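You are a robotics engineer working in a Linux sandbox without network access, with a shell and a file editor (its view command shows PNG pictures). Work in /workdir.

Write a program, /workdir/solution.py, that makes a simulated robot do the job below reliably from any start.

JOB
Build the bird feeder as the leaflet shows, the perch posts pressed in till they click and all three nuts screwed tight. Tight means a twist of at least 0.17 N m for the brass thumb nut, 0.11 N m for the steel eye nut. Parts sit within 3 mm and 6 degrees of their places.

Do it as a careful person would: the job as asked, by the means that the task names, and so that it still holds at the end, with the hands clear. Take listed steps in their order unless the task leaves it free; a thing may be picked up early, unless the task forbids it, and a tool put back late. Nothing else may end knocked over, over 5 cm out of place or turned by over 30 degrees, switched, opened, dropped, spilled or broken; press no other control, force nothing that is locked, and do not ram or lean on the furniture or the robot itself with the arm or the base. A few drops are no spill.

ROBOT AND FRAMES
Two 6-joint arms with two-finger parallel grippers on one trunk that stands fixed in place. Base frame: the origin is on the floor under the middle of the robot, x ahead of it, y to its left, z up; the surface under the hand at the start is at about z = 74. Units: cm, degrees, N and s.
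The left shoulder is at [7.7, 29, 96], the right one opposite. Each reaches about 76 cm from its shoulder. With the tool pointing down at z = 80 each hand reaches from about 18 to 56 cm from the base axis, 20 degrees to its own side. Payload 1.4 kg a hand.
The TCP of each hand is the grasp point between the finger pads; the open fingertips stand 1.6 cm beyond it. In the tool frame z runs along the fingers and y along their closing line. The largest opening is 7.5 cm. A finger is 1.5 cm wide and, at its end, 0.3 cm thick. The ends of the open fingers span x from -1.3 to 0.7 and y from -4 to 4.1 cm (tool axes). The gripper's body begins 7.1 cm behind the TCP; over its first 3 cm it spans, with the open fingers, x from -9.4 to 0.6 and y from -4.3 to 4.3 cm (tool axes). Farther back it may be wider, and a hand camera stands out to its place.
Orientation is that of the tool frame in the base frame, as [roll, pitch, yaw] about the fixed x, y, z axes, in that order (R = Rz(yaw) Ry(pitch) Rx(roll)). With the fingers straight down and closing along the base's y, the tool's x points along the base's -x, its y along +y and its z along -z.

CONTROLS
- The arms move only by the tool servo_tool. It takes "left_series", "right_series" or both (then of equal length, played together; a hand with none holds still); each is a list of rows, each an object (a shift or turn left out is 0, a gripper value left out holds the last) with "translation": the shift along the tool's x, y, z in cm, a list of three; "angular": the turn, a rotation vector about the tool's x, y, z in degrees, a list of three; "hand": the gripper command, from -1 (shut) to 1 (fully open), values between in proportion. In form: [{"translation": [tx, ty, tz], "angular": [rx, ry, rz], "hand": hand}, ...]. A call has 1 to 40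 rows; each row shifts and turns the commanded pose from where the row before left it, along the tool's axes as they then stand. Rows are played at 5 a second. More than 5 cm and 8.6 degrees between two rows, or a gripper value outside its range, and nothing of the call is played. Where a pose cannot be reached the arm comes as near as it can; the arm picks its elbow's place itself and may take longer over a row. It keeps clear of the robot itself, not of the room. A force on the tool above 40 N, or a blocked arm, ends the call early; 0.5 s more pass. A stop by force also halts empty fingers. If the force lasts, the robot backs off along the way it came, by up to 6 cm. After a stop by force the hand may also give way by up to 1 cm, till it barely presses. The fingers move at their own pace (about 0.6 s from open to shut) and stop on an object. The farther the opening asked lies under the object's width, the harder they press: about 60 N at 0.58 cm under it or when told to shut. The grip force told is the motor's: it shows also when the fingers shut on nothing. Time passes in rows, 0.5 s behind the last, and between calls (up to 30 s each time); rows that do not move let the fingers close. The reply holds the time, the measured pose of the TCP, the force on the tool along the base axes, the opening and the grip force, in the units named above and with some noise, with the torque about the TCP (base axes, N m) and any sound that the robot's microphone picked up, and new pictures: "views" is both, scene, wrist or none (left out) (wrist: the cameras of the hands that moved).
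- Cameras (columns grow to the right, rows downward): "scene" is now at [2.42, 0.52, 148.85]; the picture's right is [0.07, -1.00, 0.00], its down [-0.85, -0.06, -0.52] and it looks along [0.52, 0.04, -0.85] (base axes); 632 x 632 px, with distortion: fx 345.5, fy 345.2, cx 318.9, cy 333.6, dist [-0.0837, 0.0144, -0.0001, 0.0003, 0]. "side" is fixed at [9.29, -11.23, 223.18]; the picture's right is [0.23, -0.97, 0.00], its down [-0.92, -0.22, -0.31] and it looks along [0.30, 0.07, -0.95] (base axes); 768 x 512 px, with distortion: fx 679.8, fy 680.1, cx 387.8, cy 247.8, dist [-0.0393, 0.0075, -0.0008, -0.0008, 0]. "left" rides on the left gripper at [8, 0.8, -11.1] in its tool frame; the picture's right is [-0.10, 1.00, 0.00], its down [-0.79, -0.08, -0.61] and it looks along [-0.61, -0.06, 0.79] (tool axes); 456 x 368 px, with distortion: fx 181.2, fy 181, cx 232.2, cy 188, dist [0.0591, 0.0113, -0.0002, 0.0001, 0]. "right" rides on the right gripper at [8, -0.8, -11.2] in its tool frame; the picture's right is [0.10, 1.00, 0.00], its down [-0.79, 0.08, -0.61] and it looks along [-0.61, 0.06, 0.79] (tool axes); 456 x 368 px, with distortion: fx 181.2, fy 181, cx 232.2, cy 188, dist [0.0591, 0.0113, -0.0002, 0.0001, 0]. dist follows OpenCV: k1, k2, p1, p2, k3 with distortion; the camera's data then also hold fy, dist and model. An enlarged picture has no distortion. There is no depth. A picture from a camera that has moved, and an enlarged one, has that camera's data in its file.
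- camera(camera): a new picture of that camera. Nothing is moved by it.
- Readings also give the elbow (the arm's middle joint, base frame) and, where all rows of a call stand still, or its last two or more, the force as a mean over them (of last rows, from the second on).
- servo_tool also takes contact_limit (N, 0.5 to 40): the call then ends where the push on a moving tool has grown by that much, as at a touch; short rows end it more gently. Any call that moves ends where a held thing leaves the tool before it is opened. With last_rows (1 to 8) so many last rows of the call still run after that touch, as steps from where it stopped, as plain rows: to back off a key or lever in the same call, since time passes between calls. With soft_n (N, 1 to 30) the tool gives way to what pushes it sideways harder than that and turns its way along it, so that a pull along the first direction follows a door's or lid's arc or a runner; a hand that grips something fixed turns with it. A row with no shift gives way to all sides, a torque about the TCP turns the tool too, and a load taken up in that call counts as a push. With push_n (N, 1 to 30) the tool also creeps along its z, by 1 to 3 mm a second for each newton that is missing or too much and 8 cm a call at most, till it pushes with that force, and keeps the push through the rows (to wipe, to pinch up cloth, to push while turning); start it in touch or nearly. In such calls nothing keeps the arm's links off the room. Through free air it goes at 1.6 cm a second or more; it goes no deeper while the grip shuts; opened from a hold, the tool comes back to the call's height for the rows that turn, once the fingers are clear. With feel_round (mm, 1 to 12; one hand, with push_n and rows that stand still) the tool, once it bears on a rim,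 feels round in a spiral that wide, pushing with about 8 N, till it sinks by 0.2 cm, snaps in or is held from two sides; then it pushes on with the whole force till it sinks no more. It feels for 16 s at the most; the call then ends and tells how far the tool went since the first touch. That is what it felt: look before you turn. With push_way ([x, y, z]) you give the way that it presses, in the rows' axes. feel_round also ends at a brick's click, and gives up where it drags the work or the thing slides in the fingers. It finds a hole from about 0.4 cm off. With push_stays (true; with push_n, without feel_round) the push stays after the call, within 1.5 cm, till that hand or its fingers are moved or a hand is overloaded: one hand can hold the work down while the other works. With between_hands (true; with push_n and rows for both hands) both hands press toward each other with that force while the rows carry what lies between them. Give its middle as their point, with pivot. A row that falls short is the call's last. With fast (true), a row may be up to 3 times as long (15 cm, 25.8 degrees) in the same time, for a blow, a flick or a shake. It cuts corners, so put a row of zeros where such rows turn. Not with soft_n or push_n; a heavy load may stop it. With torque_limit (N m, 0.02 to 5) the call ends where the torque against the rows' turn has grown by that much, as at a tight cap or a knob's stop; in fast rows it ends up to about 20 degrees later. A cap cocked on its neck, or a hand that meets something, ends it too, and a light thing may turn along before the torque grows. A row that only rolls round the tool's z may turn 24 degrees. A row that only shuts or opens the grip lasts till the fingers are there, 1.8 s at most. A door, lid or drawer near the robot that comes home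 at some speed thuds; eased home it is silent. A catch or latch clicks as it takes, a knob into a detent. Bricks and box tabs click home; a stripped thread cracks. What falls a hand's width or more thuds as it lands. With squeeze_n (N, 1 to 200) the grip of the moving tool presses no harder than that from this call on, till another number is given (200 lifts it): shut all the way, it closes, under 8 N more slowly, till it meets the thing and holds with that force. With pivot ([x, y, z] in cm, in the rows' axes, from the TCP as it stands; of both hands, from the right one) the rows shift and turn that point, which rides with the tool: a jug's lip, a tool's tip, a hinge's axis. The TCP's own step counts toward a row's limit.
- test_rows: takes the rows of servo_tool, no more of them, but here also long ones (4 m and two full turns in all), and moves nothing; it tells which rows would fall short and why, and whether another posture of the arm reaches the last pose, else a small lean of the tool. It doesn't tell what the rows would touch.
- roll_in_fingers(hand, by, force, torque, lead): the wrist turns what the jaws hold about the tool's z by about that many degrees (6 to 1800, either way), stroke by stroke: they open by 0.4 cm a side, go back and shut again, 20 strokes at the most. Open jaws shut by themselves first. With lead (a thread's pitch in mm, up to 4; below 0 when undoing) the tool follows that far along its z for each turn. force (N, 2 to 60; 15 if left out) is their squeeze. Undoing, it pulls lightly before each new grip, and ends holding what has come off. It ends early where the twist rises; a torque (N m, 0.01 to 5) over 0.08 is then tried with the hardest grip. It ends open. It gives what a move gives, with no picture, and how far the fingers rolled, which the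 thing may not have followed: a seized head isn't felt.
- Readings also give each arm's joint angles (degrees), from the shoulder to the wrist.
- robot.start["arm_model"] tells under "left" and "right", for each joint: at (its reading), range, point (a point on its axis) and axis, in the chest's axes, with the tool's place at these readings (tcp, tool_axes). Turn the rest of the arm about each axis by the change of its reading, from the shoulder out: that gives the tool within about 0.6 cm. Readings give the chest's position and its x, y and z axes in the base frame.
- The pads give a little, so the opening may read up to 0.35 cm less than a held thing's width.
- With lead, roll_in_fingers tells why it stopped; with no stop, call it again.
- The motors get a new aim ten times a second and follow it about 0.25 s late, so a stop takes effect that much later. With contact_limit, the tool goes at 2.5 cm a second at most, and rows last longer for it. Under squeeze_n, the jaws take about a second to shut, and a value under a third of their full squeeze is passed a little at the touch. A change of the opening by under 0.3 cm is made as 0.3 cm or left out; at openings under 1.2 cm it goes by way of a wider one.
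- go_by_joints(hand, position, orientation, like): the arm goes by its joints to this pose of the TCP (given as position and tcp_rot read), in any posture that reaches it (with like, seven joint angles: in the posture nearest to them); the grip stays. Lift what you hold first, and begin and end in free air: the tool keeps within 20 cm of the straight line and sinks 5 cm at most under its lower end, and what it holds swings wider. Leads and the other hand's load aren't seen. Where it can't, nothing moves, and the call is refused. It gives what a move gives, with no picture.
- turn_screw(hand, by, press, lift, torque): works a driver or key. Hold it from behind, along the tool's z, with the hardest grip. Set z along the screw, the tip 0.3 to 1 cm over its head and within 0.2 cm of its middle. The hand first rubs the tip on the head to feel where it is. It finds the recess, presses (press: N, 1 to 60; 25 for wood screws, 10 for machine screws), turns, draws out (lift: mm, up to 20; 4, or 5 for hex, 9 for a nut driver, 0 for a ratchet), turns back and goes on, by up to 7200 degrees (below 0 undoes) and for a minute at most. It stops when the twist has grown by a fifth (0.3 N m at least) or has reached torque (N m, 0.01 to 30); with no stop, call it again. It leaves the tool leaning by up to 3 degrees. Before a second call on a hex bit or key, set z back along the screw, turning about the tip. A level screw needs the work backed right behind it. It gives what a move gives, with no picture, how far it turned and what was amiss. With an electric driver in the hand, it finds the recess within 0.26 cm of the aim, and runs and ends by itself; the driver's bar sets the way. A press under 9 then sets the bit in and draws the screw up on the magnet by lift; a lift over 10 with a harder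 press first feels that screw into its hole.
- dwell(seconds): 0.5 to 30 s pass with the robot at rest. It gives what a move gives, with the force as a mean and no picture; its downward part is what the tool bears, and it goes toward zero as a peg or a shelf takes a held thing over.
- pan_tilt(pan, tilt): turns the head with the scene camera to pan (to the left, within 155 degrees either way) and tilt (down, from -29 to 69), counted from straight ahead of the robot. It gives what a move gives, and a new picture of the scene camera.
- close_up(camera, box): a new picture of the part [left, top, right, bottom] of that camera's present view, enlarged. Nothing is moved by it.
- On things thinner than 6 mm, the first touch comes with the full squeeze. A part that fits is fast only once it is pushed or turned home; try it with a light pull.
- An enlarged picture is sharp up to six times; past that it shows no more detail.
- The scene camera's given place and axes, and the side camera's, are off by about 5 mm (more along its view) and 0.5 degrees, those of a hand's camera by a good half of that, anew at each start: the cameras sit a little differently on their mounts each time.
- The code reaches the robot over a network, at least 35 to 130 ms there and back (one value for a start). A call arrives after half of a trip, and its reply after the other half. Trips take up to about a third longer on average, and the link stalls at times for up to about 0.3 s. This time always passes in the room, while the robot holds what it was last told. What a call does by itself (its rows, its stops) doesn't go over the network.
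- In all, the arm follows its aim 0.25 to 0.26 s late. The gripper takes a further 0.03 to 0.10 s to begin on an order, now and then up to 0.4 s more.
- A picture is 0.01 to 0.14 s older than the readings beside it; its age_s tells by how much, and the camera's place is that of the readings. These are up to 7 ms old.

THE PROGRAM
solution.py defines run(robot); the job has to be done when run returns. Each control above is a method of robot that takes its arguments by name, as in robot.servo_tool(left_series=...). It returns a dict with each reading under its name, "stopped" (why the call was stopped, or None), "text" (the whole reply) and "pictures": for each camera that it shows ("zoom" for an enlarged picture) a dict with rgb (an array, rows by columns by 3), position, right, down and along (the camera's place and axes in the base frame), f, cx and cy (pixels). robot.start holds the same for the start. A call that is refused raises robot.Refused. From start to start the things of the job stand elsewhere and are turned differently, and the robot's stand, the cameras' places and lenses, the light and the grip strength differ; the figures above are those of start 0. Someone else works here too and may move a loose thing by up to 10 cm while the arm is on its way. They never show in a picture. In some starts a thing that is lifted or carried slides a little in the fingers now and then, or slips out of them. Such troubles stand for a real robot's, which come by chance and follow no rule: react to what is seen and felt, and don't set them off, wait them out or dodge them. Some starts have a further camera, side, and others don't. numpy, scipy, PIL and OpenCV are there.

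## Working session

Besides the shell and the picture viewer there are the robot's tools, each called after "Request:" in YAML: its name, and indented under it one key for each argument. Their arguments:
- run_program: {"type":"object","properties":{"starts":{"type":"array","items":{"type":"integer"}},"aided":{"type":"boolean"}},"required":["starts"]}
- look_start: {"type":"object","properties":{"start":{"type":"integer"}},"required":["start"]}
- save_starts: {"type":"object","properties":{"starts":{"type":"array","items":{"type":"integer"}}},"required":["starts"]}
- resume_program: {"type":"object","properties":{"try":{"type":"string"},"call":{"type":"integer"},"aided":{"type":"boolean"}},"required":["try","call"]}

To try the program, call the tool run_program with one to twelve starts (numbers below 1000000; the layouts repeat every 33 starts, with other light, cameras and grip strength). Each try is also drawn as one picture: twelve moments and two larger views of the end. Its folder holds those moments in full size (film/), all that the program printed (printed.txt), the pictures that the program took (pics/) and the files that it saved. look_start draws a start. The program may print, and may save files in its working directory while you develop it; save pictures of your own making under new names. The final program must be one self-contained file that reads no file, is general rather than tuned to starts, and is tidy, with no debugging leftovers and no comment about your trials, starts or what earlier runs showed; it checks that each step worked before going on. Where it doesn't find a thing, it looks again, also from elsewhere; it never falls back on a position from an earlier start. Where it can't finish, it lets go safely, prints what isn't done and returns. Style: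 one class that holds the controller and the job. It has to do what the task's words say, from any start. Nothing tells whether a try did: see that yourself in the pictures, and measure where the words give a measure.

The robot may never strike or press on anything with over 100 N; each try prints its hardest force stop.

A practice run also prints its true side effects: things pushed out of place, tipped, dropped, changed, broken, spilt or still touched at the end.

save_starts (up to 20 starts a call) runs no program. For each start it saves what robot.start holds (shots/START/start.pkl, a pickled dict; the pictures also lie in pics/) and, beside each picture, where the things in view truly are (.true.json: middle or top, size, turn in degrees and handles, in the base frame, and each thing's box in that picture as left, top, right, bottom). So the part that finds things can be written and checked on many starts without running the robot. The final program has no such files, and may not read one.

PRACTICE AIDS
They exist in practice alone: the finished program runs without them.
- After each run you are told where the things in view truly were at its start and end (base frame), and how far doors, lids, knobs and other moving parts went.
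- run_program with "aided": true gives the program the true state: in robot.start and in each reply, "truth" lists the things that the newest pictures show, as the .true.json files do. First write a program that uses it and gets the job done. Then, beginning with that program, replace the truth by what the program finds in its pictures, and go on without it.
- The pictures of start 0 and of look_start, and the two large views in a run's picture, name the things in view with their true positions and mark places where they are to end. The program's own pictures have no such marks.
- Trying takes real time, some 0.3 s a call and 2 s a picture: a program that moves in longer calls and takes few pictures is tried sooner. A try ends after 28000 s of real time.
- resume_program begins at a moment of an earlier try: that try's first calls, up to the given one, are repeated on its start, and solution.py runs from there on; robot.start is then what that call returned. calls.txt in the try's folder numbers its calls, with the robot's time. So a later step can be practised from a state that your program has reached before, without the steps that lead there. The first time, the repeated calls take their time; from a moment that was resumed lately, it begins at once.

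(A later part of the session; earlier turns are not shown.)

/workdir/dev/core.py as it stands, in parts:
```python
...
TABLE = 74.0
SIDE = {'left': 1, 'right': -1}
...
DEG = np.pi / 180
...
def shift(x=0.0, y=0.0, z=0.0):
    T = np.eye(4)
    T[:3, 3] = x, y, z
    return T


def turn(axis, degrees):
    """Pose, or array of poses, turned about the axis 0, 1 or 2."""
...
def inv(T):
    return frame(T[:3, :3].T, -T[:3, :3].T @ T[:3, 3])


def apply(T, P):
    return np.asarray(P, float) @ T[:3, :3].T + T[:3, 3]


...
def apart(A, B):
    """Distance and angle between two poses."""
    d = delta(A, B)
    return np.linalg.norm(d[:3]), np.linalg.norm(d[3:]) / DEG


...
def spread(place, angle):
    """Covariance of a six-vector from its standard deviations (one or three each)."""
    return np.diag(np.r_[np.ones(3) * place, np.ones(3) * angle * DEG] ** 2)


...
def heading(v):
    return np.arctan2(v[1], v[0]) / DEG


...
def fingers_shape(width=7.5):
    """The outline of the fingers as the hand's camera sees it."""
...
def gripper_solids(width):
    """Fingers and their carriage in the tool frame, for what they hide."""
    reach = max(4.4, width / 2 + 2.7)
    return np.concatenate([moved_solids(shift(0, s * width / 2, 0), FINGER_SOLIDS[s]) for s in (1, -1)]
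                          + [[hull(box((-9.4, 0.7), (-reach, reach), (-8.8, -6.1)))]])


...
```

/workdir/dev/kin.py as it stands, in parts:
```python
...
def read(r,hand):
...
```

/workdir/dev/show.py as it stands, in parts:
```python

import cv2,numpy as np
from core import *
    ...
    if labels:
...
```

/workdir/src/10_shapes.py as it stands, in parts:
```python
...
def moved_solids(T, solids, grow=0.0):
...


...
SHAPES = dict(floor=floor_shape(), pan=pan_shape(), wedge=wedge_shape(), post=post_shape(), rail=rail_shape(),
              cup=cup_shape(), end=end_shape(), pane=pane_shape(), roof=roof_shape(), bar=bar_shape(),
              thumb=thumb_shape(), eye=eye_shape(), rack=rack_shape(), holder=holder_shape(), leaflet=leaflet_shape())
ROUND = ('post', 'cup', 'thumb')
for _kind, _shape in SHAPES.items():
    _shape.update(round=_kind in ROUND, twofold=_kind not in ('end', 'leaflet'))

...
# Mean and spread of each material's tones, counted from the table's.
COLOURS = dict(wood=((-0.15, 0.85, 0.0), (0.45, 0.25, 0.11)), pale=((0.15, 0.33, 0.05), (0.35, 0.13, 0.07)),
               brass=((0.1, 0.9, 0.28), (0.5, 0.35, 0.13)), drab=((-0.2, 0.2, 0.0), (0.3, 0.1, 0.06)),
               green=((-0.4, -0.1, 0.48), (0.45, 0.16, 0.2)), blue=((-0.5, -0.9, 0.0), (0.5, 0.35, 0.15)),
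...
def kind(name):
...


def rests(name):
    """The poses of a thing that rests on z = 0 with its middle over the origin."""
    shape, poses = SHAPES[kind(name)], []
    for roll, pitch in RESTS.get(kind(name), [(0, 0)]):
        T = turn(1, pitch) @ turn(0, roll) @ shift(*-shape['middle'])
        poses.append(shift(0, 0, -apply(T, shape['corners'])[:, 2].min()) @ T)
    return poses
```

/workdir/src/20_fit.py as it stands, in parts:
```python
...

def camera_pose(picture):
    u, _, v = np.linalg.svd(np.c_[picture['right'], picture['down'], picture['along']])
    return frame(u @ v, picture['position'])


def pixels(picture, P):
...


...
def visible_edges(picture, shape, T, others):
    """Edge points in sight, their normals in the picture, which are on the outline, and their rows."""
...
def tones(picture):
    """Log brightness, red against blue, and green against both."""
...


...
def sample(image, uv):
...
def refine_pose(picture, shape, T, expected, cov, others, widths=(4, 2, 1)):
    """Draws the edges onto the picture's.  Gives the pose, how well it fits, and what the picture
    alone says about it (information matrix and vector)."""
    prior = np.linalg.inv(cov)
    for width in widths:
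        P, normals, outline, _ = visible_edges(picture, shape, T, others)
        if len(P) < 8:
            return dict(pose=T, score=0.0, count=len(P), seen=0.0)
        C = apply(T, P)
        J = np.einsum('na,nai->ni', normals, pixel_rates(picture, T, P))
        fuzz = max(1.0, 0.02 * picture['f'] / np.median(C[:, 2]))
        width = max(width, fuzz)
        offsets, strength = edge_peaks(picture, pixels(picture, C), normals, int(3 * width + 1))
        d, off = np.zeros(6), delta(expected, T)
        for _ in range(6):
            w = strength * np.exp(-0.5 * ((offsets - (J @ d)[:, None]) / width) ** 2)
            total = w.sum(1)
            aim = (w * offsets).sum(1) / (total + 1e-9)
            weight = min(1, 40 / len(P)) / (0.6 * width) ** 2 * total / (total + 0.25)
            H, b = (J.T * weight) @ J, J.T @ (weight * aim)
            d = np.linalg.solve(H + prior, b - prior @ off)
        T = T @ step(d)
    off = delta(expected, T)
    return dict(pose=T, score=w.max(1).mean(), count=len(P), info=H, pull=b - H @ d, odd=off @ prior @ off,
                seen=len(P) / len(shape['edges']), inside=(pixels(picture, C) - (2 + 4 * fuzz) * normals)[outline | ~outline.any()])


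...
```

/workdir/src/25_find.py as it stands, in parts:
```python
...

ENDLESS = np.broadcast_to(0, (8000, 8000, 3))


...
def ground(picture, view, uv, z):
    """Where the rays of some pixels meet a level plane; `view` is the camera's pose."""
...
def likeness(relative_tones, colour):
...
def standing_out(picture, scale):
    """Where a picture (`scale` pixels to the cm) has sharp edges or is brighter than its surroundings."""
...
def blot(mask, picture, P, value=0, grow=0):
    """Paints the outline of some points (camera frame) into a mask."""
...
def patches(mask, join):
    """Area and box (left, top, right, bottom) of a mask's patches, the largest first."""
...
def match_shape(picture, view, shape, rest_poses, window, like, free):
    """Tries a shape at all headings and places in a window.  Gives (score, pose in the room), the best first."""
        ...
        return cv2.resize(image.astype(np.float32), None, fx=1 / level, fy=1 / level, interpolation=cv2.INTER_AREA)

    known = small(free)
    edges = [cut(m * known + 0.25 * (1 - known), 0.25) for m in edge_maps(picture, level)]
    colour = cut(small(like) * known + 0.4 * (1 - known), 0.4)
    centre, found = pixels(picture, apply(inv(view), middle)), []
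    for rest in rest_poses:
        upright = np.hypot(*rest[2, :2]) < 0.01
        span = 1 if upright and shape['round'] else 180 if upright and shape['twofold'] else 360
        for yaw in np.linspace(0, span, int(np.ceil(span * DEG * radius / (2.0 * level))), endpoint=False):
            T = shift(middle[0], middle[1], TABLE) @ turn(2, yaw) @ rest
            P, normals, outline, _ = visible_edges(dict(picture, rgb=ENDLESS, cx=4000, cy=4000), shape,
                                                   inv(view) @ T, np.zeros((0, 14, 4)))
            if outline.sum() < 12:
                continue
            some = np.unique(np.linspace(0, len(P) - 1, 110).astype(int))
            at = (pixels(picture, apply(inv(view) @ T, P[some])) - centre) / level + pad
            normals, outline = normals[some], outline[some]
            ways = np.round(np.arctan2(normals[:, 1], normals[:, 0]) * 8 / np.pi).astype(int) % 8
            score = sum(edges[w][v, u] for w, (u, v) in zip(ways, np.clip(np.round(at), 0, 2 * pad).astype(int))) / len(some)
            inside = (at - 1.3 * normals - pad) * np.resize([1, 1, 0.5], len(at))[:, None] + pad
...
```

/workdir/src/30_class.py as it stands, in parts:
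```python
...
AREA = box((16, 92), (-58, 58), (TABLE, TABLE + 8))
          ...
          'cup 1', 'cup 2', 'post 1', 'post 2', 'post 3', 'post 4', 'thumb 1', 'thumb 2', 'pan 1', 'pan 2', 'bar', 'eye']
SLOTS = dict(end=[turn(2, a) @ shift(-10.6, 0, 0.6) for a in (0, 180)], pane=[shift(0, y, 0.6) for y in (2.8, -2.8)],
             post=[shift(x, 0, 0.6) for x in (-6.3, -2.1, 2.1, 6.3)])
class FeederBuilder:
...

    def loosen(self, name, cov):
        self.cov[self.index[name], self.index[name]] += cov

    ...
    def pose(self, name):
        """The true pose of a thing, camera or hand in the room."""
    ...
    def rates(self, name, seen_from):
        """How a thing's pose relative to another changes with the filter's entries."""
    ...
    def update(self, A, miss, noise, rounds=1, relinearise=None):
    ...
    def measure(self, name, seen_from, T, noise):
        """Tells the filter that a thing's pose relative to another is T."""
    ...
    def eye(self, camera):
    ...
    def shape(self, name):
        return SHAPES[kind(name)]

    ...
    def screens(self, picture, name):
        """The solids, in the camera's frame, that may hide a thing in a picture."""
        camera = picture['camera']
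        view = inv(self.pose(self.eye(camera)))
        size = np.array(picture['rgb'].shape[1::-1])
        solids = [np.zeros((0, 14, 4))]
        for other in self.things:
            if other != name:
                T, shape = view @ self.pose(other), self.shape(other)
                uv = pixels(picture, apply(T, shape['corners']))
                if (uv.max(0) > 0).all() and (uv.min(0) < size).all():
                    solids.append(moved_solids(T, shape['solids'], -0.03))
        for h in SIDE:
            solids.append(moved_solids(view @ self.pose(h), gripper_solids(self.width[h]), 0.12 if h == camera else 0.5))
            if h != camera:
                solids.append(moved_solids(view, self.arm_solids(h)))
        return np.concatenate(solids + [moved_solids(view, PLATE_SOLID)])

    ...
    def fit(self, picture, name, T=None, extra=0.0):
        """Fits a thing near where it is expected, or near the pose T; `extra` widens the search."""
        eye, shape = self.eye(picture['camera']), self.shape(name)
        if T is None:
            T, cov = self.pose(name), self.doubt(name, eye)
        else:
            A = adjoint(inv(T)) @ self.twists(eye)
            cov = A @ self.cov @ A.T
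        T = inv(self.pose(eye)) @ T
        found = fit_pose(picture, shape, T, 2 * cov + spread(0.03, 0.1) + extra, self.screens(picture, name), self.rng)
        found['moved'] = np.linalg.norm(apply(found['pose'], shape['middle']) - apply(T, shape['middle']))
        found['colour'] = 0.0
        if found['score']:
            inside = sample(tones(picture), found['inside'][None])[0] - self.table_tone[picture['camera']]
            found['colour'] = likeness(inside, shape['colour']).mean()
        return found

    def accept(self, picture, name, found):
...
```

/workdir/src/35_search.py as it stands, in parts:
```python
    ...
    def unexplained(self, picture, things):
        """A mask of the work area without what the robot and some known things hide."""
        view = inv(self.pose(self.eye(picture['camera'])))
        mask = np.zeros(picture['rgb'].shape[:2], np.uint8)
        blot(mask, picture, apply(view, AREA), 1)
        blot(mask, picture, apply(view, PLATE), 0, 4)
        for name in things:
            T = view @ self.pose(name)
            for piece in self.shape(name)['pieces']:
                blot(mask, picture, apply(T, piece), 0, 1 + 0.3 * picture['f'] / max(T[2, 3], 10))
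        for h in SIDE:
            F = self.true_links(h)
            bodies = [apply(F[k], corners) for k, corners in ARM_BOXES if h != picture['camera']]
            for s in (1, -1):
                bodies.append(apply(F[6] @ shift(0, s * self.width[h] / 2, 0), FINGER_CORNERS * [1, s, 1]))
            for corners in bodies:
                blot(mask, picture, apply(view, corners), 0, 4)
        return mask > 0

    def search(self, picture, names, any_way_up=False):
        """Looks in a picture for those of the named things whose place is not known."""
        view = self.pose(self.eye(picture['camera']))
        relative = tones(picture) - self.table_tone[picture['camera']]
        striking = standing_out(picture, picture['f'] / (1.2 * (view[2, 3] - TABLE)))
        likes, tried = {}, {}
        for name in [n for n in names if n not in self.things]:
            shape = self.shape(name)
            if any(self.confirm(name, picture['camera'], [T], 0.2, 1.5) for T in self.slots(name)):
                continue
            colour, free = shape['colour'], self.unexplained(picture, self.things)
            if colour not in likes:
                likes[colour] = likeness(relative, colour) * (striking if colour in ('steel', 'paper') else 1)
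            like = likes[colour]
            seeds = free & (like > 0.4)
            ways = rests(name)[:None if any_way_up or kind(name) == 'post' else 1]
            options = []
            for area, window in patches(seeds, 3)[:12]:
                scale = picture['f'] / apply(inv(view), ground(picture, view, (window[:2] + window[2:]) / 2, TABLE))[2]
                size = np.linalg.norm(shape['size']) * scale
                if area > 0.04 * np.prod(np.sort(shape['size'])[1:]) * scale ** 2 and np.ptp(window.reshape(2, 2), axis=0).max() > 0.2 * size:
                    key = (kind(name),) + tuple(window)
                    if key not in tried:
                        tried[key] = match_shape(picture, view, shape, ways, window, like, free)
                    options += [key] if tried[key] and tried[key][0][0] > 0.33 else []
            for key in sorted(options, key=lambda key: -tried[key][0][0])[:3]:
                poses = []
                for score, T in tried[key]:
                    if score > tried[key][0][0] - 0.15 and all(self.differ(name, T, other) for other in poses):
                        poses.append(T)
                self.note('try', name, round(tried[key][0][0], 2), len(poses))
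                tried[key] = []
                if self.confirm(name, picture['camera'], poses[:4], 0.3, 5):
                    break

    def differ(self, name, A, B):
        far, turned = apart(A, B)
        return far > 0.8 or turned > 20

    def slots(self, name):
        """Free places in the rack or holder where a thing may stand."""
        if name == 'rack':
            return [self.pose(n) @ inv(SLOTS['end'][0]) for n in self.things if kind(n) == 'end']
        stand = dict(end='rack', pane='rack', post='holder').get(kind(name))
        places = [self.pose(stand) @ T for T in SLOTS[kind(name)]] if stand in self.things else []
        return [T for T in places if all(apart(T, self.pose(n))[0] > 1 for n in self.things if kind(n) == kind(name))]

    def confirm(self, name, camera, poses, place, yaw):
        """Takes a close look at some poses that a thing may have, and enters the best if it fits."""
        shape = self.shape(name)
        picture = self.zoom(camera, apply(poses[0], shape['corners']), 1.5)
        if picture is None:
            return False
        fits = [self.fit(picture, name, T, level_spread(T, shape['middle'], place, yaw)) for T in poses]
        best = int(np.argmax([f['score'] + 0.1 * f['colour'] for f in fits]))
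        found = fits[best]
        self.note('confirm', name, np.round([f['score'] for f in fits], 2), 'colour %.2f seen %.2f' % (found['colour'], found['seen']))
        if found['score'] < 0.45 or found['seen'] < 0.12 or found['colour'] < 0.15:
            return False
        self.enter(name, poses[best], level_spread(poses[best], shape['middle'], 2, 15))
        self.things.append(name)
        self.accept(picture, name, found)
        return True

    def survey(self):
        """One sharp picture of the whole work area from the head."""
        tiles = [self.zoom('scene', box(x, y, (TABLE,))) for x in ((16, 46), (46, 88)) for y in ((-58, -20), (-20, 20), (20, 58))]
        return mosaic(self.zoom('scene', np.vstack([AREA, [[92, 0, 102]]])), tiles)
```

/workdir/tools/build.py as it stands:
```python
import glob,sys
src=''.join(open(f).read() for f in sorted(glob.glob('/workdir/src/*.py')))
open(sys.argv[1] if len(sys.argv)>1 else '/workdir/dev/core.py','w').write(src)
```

View /workdir/tmp/a.png

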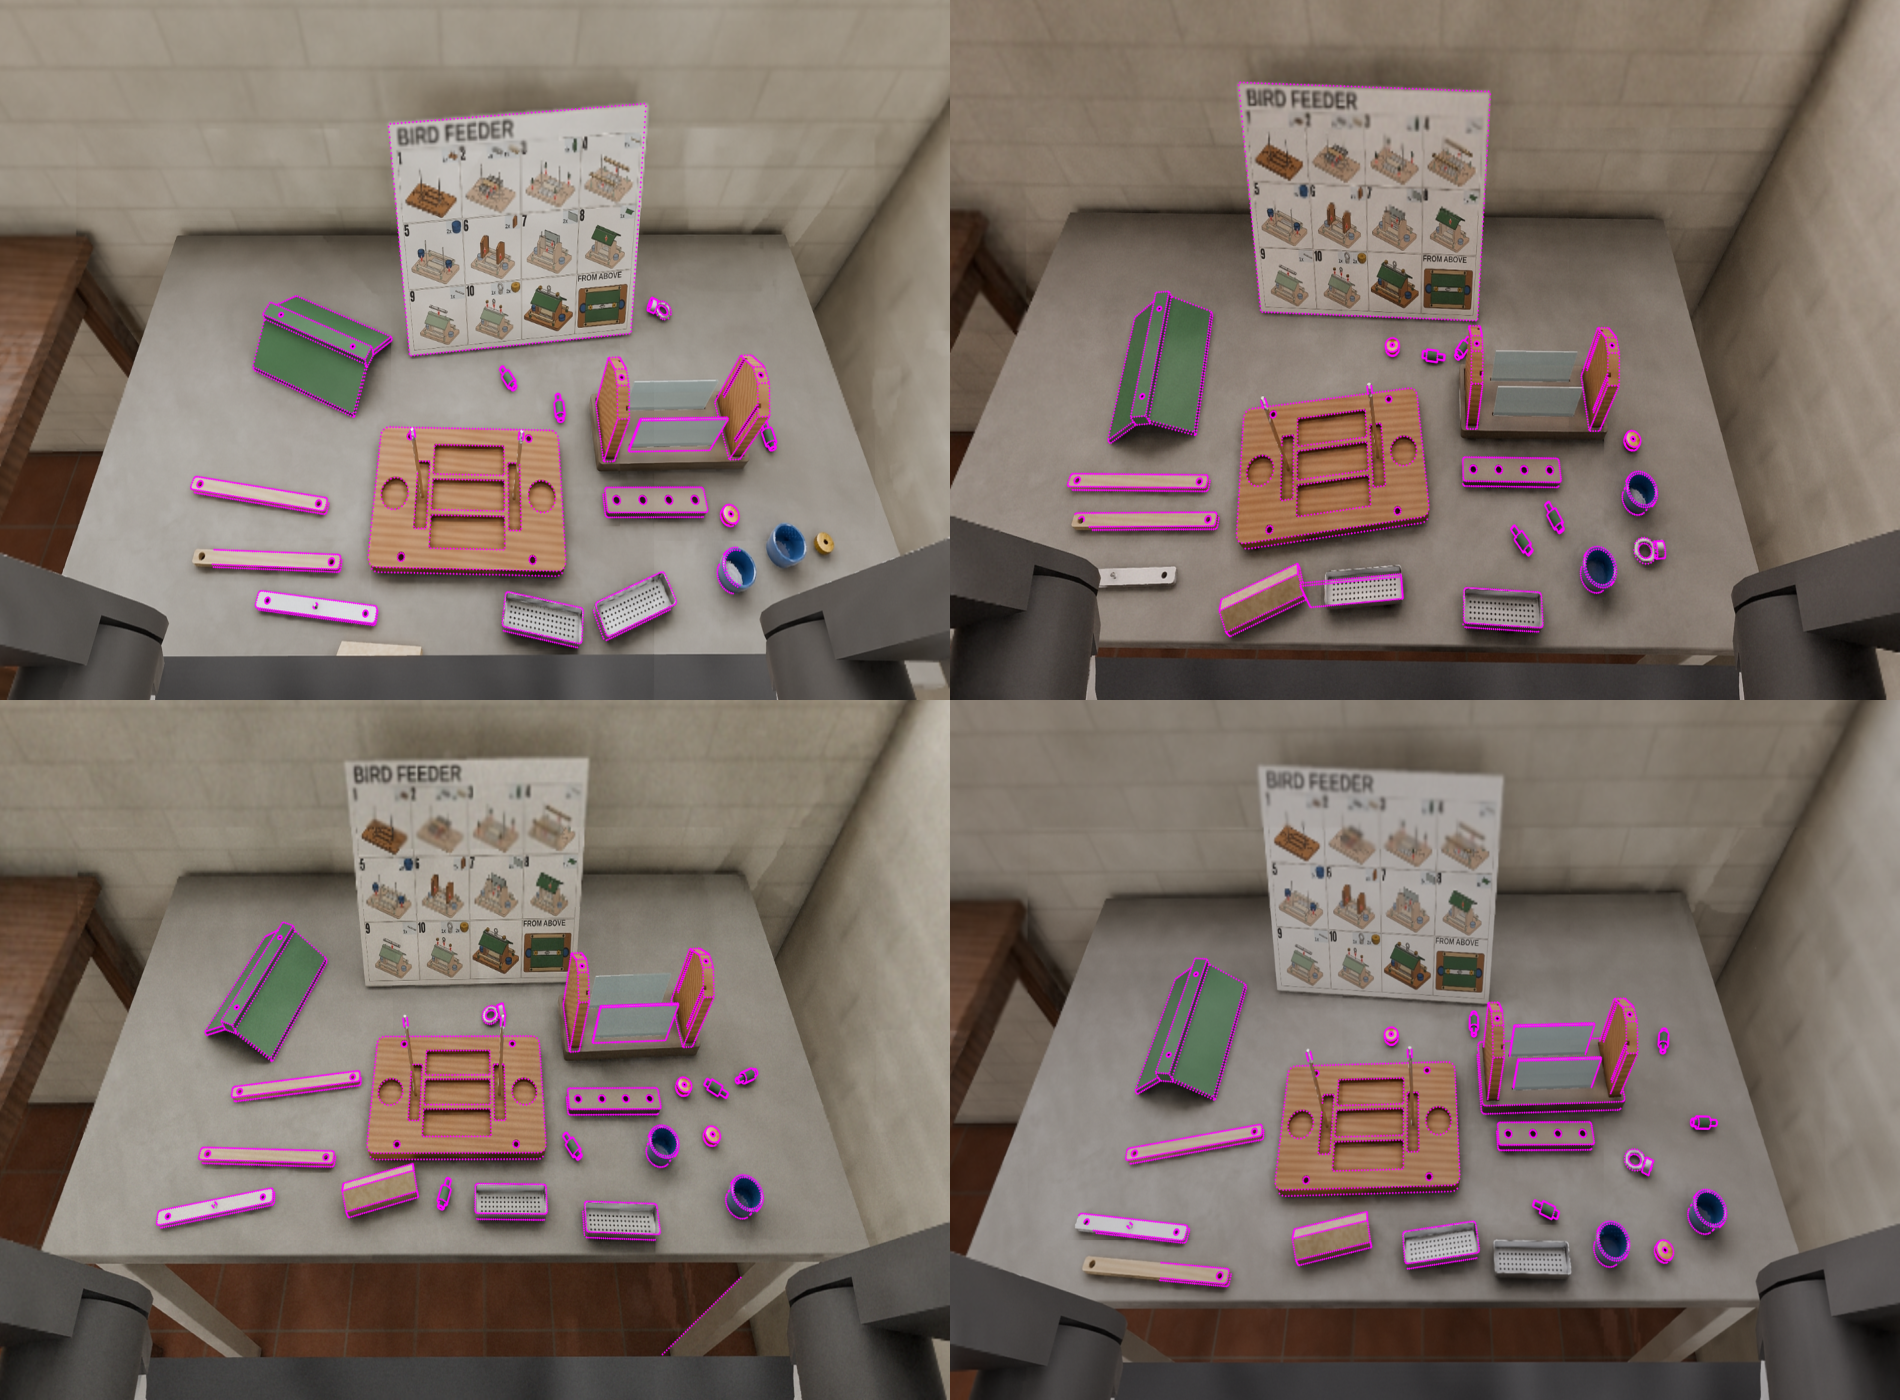

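```bash
cd /workdir && python3 - <<'E'
s=open('src/25_find.py').read()
s=s.replace("""        span = 1 if upright and shape['round'] else 180 if upright and shape['twofold'] else 360
        for yaw in np.linspace(0, span, int(np.ceil(span * DEG * radius / (2.0 * level))), endpoint=False):""",
"""        span = shape['headings'] if upright else 360
        for yaw in np.linspace(-span / 2, span / 2, int(np.ceil(span * DEG * radius / (2.0 * level))), endpoint=False):""")
open('src/25_find.py','w').write(s)
s=open('src/10_shapes.py').read()
s=s.replace("""    _shape.update(round=_kind in ROUND, twofold=_kind not in ('end', 'leaflet'))""","""    _shape['headings'] = 1 if _kind in ROUND else dict(end=360, leaflet=70).get(_kind, 180)""")
s=s.replace("drab=((-0.2, 0.2, 0.0), (0.3, 0.1, 0.06))","drab=((-0.35, 0.2, 0.0), (0.5, 0.12, 0.06))")
s=s.replace("pale=((0.15, 0.33, 0.05), (0.35, 0.13, 0.07))","pale=((0.05, 0.36, 0.05), (0.45, 0.16, 0.08))")
open('src/10_shapes.py','w').write(s)
s=open('src/30_class.py').read()
s=s.replace("""        found['colour'] = 0.0
        if found['score']:
""","""        found['colour'] = found['part'] = 0.0
        if found['score']:
            found['part'] = found['count'] / len(visible_edges(endless(picture), shape, found['pose'], NOTHING)[0])
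""")
s=s.replace("solids = [np.zeros((0, 14, 4))]","solids = [NOTHING]")
open('src/30_class.py','w').write(s)
s=open('src/25_find.py').read()
s=s.replace("ENDLESS = np.broadcast_to(0, (8000, 8000, 3))\n","""def endless(picture):
    \"\"\"A picture's camera without the picture's borders.\"\"\"
    return dict(f=picture['f'], rgb=np.broadcast_to(0, (40000, 40000, 3)), cx=20000, cy=20000)
""")
s=s.replace("""visible_edges(dict(picture, rgb=ENDLESS, cx=4000, cy=4000), shape,
                                                   inv(view) @ T, np.zeros((0, 14, 4)))""","visible_edges(endless(picture), shape, inv(view) @ T, NOTHING)")
open('src/25_find.py','w').write(s)
s=open('src/20_fit.py').read()
s=s.replace("def camera_pose(picture):","NOTHING = np.zeros((0, 14, 4))\n\n\ndef camera_pose(picture):")
s=s.replace("count=len(P), seen=0.0)","count=len(P))").replace("seen=len(P) / len(shape['edges']), ","")
open('src/20_fit.py','w').write(s)
s=open('src/35_search.py').read()
s=s.replace('''        """A mask of the work area without what the robot and some known things hide."""''','''        """A mask of what the robot and some known things do not hide."""''')
s=s.replace("""        mask = np.zeros(picture['rgb'].shape[:2], np.uint8)
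        blot(mask, picture, apply(view, AREA), 1)
""","""        mask = np.ones(picture['rgb'].shape[:2], np.uint8)
""")
a=s.index("    def search("); b=s.index("    def differ(")
s=s[:a]+'''    def search(self, picture, names, any_way_up=False):
        """Looks in a picture for those of the named things whose place is not known."""
        camera, view = picture['camera'], self.pose(self.eye(picture['camera']))
        relative = tones(picture) - self.table_tone[camera]
        striking = standing_out(picture, picture['f'] / (1.2 * (view[2, 3] - TABLE)))
        in_area = np.zeros(relative.shape[:2], np.uint8)
        blot(in_area, picture, apply(inv(view), AREA), 1)
        likes, matches = {}, {}
        for name in [n for n in names if n not in self.things]:
            shape, colour = self.shape(name), self.shape(name)['colour']
            if colour not in likes:
                likes[colour] = likeness(relative, colour) * (striking if colour in ('steel', 'paper') else 1)
            like, free = likes[colour], self.unexplained(picture, self.things)
            places = [T for T in self.slots(name) if name == 'rack' or
                      sample(like, pixels(picture, apply(inv(view) @ T, shape['edges'][None, :, :3]))).mean() > 0.1]
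            if any(self.confirm(name, camera, [T], 0.15, 1.5, 0.4) for T in places) or (kind(name) == 'pane' and not any_way_up):
                continue
            ways = rests(name)[:None if any_way_up or kind(name) == 'post' else 1]
            keys = []
            for area, window in patches(free & (in_area > 0) & (like > 0.4), 3)[:10]:
                scale = picture['f'] / apply(inv(view), ground(picture, view, (window[:2] + window[2:]) / 2, TABLE))[2]
                if area > 0.05 * np.prod(np.sort(shape['size'])[1:]) * scale ** 2:
                    key = (kind(name),) + tuple(window)
                    if key not in matches:
                        matches[key] = match_shape(picture, view, shape, ways, window, like, free)
                    keys += [key] if matches[key] and matches[key][0][0] > 0.45 else []
            for key in sorted(keys, key=lambda key: -matches[key][0][0])[:3]:
                poses, best = [], matches[key][0][0]
                for score, T in matches.pop(key):
                    if score > best - 0.15 and all(self.differ(name, T, other) for other in poses):
                        poses.append(T)
                matches[key] = []
                if self.confirm(name, camera, poses[:4], 0.25 + 0.02 * shape['size'].max(), 4, 0.66 - 0.3 * best):
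                    break

'''+s[b:]
s=s.replace("def confirm(self, name, camera, poses, place, yaw):","def confirm(self, name, camera, poses, place, yaw, needed):")
s=s.replace("fits]))\n        found = fits[best]","fits]))\n        found = fits[best]")
s=s.replace("best = int(np.argmax([f['score'] + 0.1 * f['colour'] for f in fits]))","""scores = [f['score'] + 0.15 * (f['colour'] - 0.6) - 0.3 * (1 - f['part']) ** 2 for f in fits]
        best = int(np.argmax(scores))""")
s=s.replace("np.round([f['score'] for f in fits], 2), 'colour %.2f seen %.2f' % (found['colour'], found['seen']))","np.round(scores, 2), 'needs %.2f colour %.2f part %.2f' % (needed, found['colour'], found['part']))")
s=s.replace("if found['score'] < 0.45 or found['seen'] < 0.12 or found['colour'] < 0.15:","if scores[best] < max(needed, 0.38) or found['part'] < 0.25 or found['colour'] < 0.15:")
open('src/35_search.py','w').write(s)
E
python3 tools/build.py; rm -f tmp/a.png; python3 tmp/det2.py q 0 1 2 3 4 5 6 7 8 9
```

```text
0 time 4.9 zooms 31 missing []
   []
1 time 4.7 zooms 30 missing ['wedge', 'cup 2', 'post 4', 'thumb 2']
   ['wedge 99.0', 'cup 9.7', 'pane 1.0', 'post 27.5']
2 time 5.4 zooms 33 missing ['bar']
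   ['bar 99.0']
3 time 5.3 zooms 34 missing ['rail 2', 'post 3', 'post 4', 'pan 2']
   ['pan 13.9', 'rail 12.7', 'post 1.0', 'post 1.2']
4 time 4.7 zooms 31 missing []
   ['end 1.0']
5 time 5.1 zooms 32 missing []
   ['roof 1.0', 'post 1.1']
6 time 5.1 zooms 31 missing []
   []
7 time 4.3 zooms 28 missing ['cup 2', 'post 2', 'post 3', 'post 4']
   ['floor 1.1', 'wedge 1.0', 'pan 1.0', 'cup 7.2', 'end 1.3', 'pane 5.0', 'pan 1.2', 'cup 1.2', 'end 20.1', 'pane 1.4', 'roof 1.1', 'post 1.3', 'post 50.7']
8 time 4.5 zooms 31 missing ['thumb 2']
   []
9 time 4.8 zooms 31 missing []
   ['end 1.0', 'post 1.0']
```

```bash
cd /workdir && python3 tmp/det2.py v 7 3 | cut -c1-110 | awk '/end|rack|pan|rail|time/'
```

```text
confirm end 1 [0.73 0.54] needs 0.37 colour 0.77 part 1.00
confirm rack [0.45] needs 0.40 colour 0.23 part 0.85
confirm end 2 [0.76] needs 0.40 colour 0.82 part 0.87
confirm pane 1 [0.63] needs 0.40 colour 1.00 part 0.71
confirm pane 2 [0.63] needs 0.40 colour 1.00 part 0.71
confirm rail 1 [0.85] needs 0.37 colour 0.85 part 0.90
confirm rail 2 [0.82 0.82 0.82] needs 0.42 colour 0.97 part 0.60
confirm pan 1 [0.66] needs 0.38 colour 0.81 part 1.00
confirm pan 2 [0.65 0.63 0.37] needs 0.45 colour 0.81 part 0.76
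7 time 4.5 zooms 28 missing ['cup 2', 'post 2', 'post 3', 'post 4']
   ['floor 1.1', 'wedge 1.0', 'pan 1.0', 'cup 7.2', 'end 1.3', 'pane 5.0', 'pan 1.2', 'cup 1.2', 'end 20.1', '
confirm end 1 [0.68 0.5 ] needs 0.37 colour 0.75 part 1.00
confirm rack [0.46] needs 0.40 colour 0.34 part 0.95
confirm end 2 [0.82] needs 0.40 colour 0.88 part 0.87
confirm pane 1 [0.64] needs 0.40 colour 1.00 part 0.62
confirm pane 2 [0.71] needs 0.40 colour 0.98 part 0.73
confirm rail 1 [0.8 0.8] needs 0.38 colour 0.95 part 0.74
confirm rail 2 [0.36 0.36 0.36 0.37] needs 0.47 colour 0.09 part 0.85
confirm rail 2 [0.2  0.19 0.21 0.15] needs 0.48 colour 0.17 part 1.00
confirm rail 2 [ 0.15  0.19  0.38 -0.01] needs 0.49 colour 0.00 part 0.20
confirm pan 1 [0.32 0.32 0.32 0.32] needs 0.47 colour 0.72 part 1.00
confirm pan 1 [0.43 0.31] needs 0.47 colour 0.86 part 0.45
confirm pan 1 [0.52 0.54 0.48 0.18] needs 0.50 colour 0.85 part 0.46
confirm pan 2 [0.33 0.32 0.32 0.32] needs 0.47 colour 0.69 part 1.01
confirm pan 2 [0.43 0.31] needs 0.47 colour 0.86 part 0.45
3 time 5.5 zooms 34 missing ['rail 2', 'post 3', 'post 4', 'pan 2']
   ['pan 13.9', 'rail 12.7', 'post 1.0', 'post 1.2']
```

View /workdir/tmp/a.png

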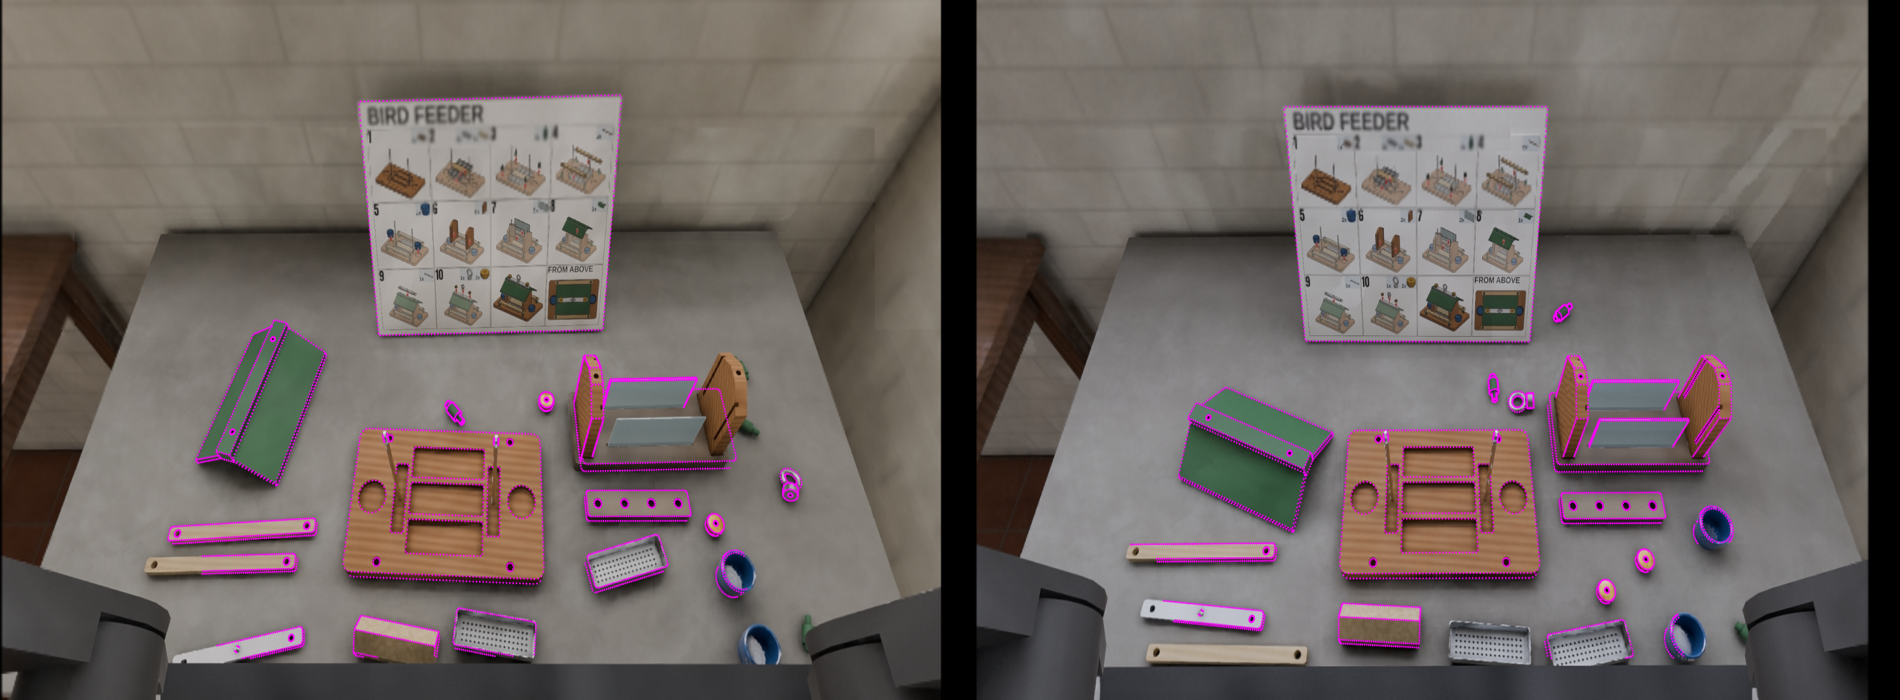

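```bash
cd /workdir && python3 - <<'E'
s=open('src/30_class.py').read()
s=s.replace('''    def loosen(self, name, cov):''','''    def attach(self, name, parent):
        """From now on a thing moves with this parent."""
        change = np.eye(len(self.cov))
        change[self.index[name]] = self.rates(name, parent)
        self.cov = change @ self.cov @ change.T
        self.value[name], self.parent[name] = inv(self.pose(parent)) @ self.pose(name), parent

    def loosen(self, name, cov):''')
s=s.replace("        return SHAPES[kind(name)]","        return fingers_shape(self.width[name]) if name in SIDE else SHAPES[kind(name)]")
s=s.replace("""        for h in SIDE:
            solids.append(moved_solids(view @ self.pose(h), gripper_solids(self.width[h]), 0.12 if h == camera else 0.5))
""","""        for h in SIDE:
            if h != name:
                solids.append(moved_solids(view @ self.pose(h), gripper_solids(self.width[h]), 0.1 if h == camera else 0.5))
""")
s=s.replace("""            found['colour'] = likeness(inside, shape['colour']).mean()""","""            found['colour'] = likeness(inside, shape['colour']).mean() if shape['colour'] else 1.0""")
s=s.replace("""        if found['score']:
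            found['part']""","""        if found['score']:
            found['part']""")
open('src/30_class.py','w').write(s)

s=open('src/35_search.py').read()
a=s.index("    def slots("); b=s.index("    def confirm(")
s=s[:a]+'''    def slots(self, name):
        """Free places in the rack or holder where a thing may stand."""
        if name == 'rack':
            return [self.pose(n) @ inv(SLOTS['end'][0]) for n in self.things if kind(n) == 'end']
        stand = STANDS.get(kind(name))
        places = [self.pose(stand) @ T for T in SLOTS[kind(name)]] if stand in self.things else []
        return [T for T in places if not self.taken(name, T)]

    def taken(self, name, T):
        middle = apply(T, self.shape(name)['middle'])
        return any(np.linalg.norm(apply(self.pose(n), self.shape(n)['middle']) - middle) < 1.5 for n in self.things)

    def settle_in_stands(self):
        """Ties what stands in a slot to its rack or holder."""
        for name in self.things:
            stand = STANDS.get(kind(name))
            if stand in self.things and self.parent[name] is None:
                for slot in SLOTS[kind(name)]:
                    T = self.nearest_alike(name, self.pose(stand) @ slot, self.pose(name))
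                    far, turned = apart(T, self.pose(name))
                    if far < 1.5 and turned < 10:
                        self.loosen(name, spread((0, 0, 0.3), 1))
                        self.attach(name, stand)
                        self.measure(name, stand, inv(self.pose(stand)) @ T, spread((0.15, 0.15, 0.03), 1.5))

    def nearest_alike(self, name, T, near):
        """Of the poses in which a thing looks as it does at T, the one nearest to another."""
        R = T[:3, :3].T @ near[:3, :3]
        yaw = heading((R[0, 0] + R[1, 1], R[1, 0] - R[0, 1]))
        span = self.shape(name)['headings']
        return T @ turn(2, yaw if kind(name) in ROUND else span * round(yaw / span))

'''+s[b:]
s=s.replace("found['colour'] < 0.15:","found['colour'] < 0.15 or self.taken(name, poses[best]):")
s=s.replace("""        self.accept(picture, name, found)
        return True""","""        self.accept(picture, name, found)
        self.settle_in_stands()
        return True""")
s=s.replace("[T], 0.15, 1.5, 0.4)","[T], 0.25, 1.5, 0.4)")
open('src/35_search.py','w').write(s)
s=open('src/30_class.py').read()
s=s.replace("SLOTS = dict(","STANDS = dict(end='rack', pane='rack', post='holder')\nSLOTS = dict(")
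open('src/30_class.py','w').write(s)
s=open('src/10_shapes.py').read()
s=s.replace("""        poses.append(shift(0, 0, -apply(T, shape['corners'])[:, 2].min()) @ T)
    return poses""","""        poses.append(shift(0, 0, -apply(T, shape['corners'])[:, 2].min()) @ T)
    return poses""")
open('src/10_shapes.py','w').write(s)
s=open('src/35_search.py').read()
s=s.replace("""            keys = []
""","""            if kind(name) == 'end':
                ways[0] = shift(0, 0, SLOTS['end'][0][2, 3]) @ ways[0]
            keys = []
""")
open('src/35_search.py','w').write(s)
E
python3 tools/build.py; python3 tmp/det2.py q 7 1 9
```

```text
7 time 5.0 zooms 28 missing ['cup 2', 'post 3', 'post 4']
   ['floor 1.3', 'wedge 1.2', 'pan 1.2', 'cup 7.0', 'rail 1.0', 'end 1.5', 'pane 1.5', 'pan 1.5', 'cup 1.5', 'rail 1.1', 'end 1.7', 'pane 1.6', 'roof 1.3', 'bar 1.0', 'post 1.5', 'post 10.8']
1 time 5.3 zooms 30 missing ['wedge', 'cup 2', 'post 4', 'thumb 2']
   ['wedge 99.0', 'cup 9.6', 'pane 1.0', 'post 27.6']
9 time 5.2 zooms 31 missing []
   ['cup 1.0', 'post 1.0']
```

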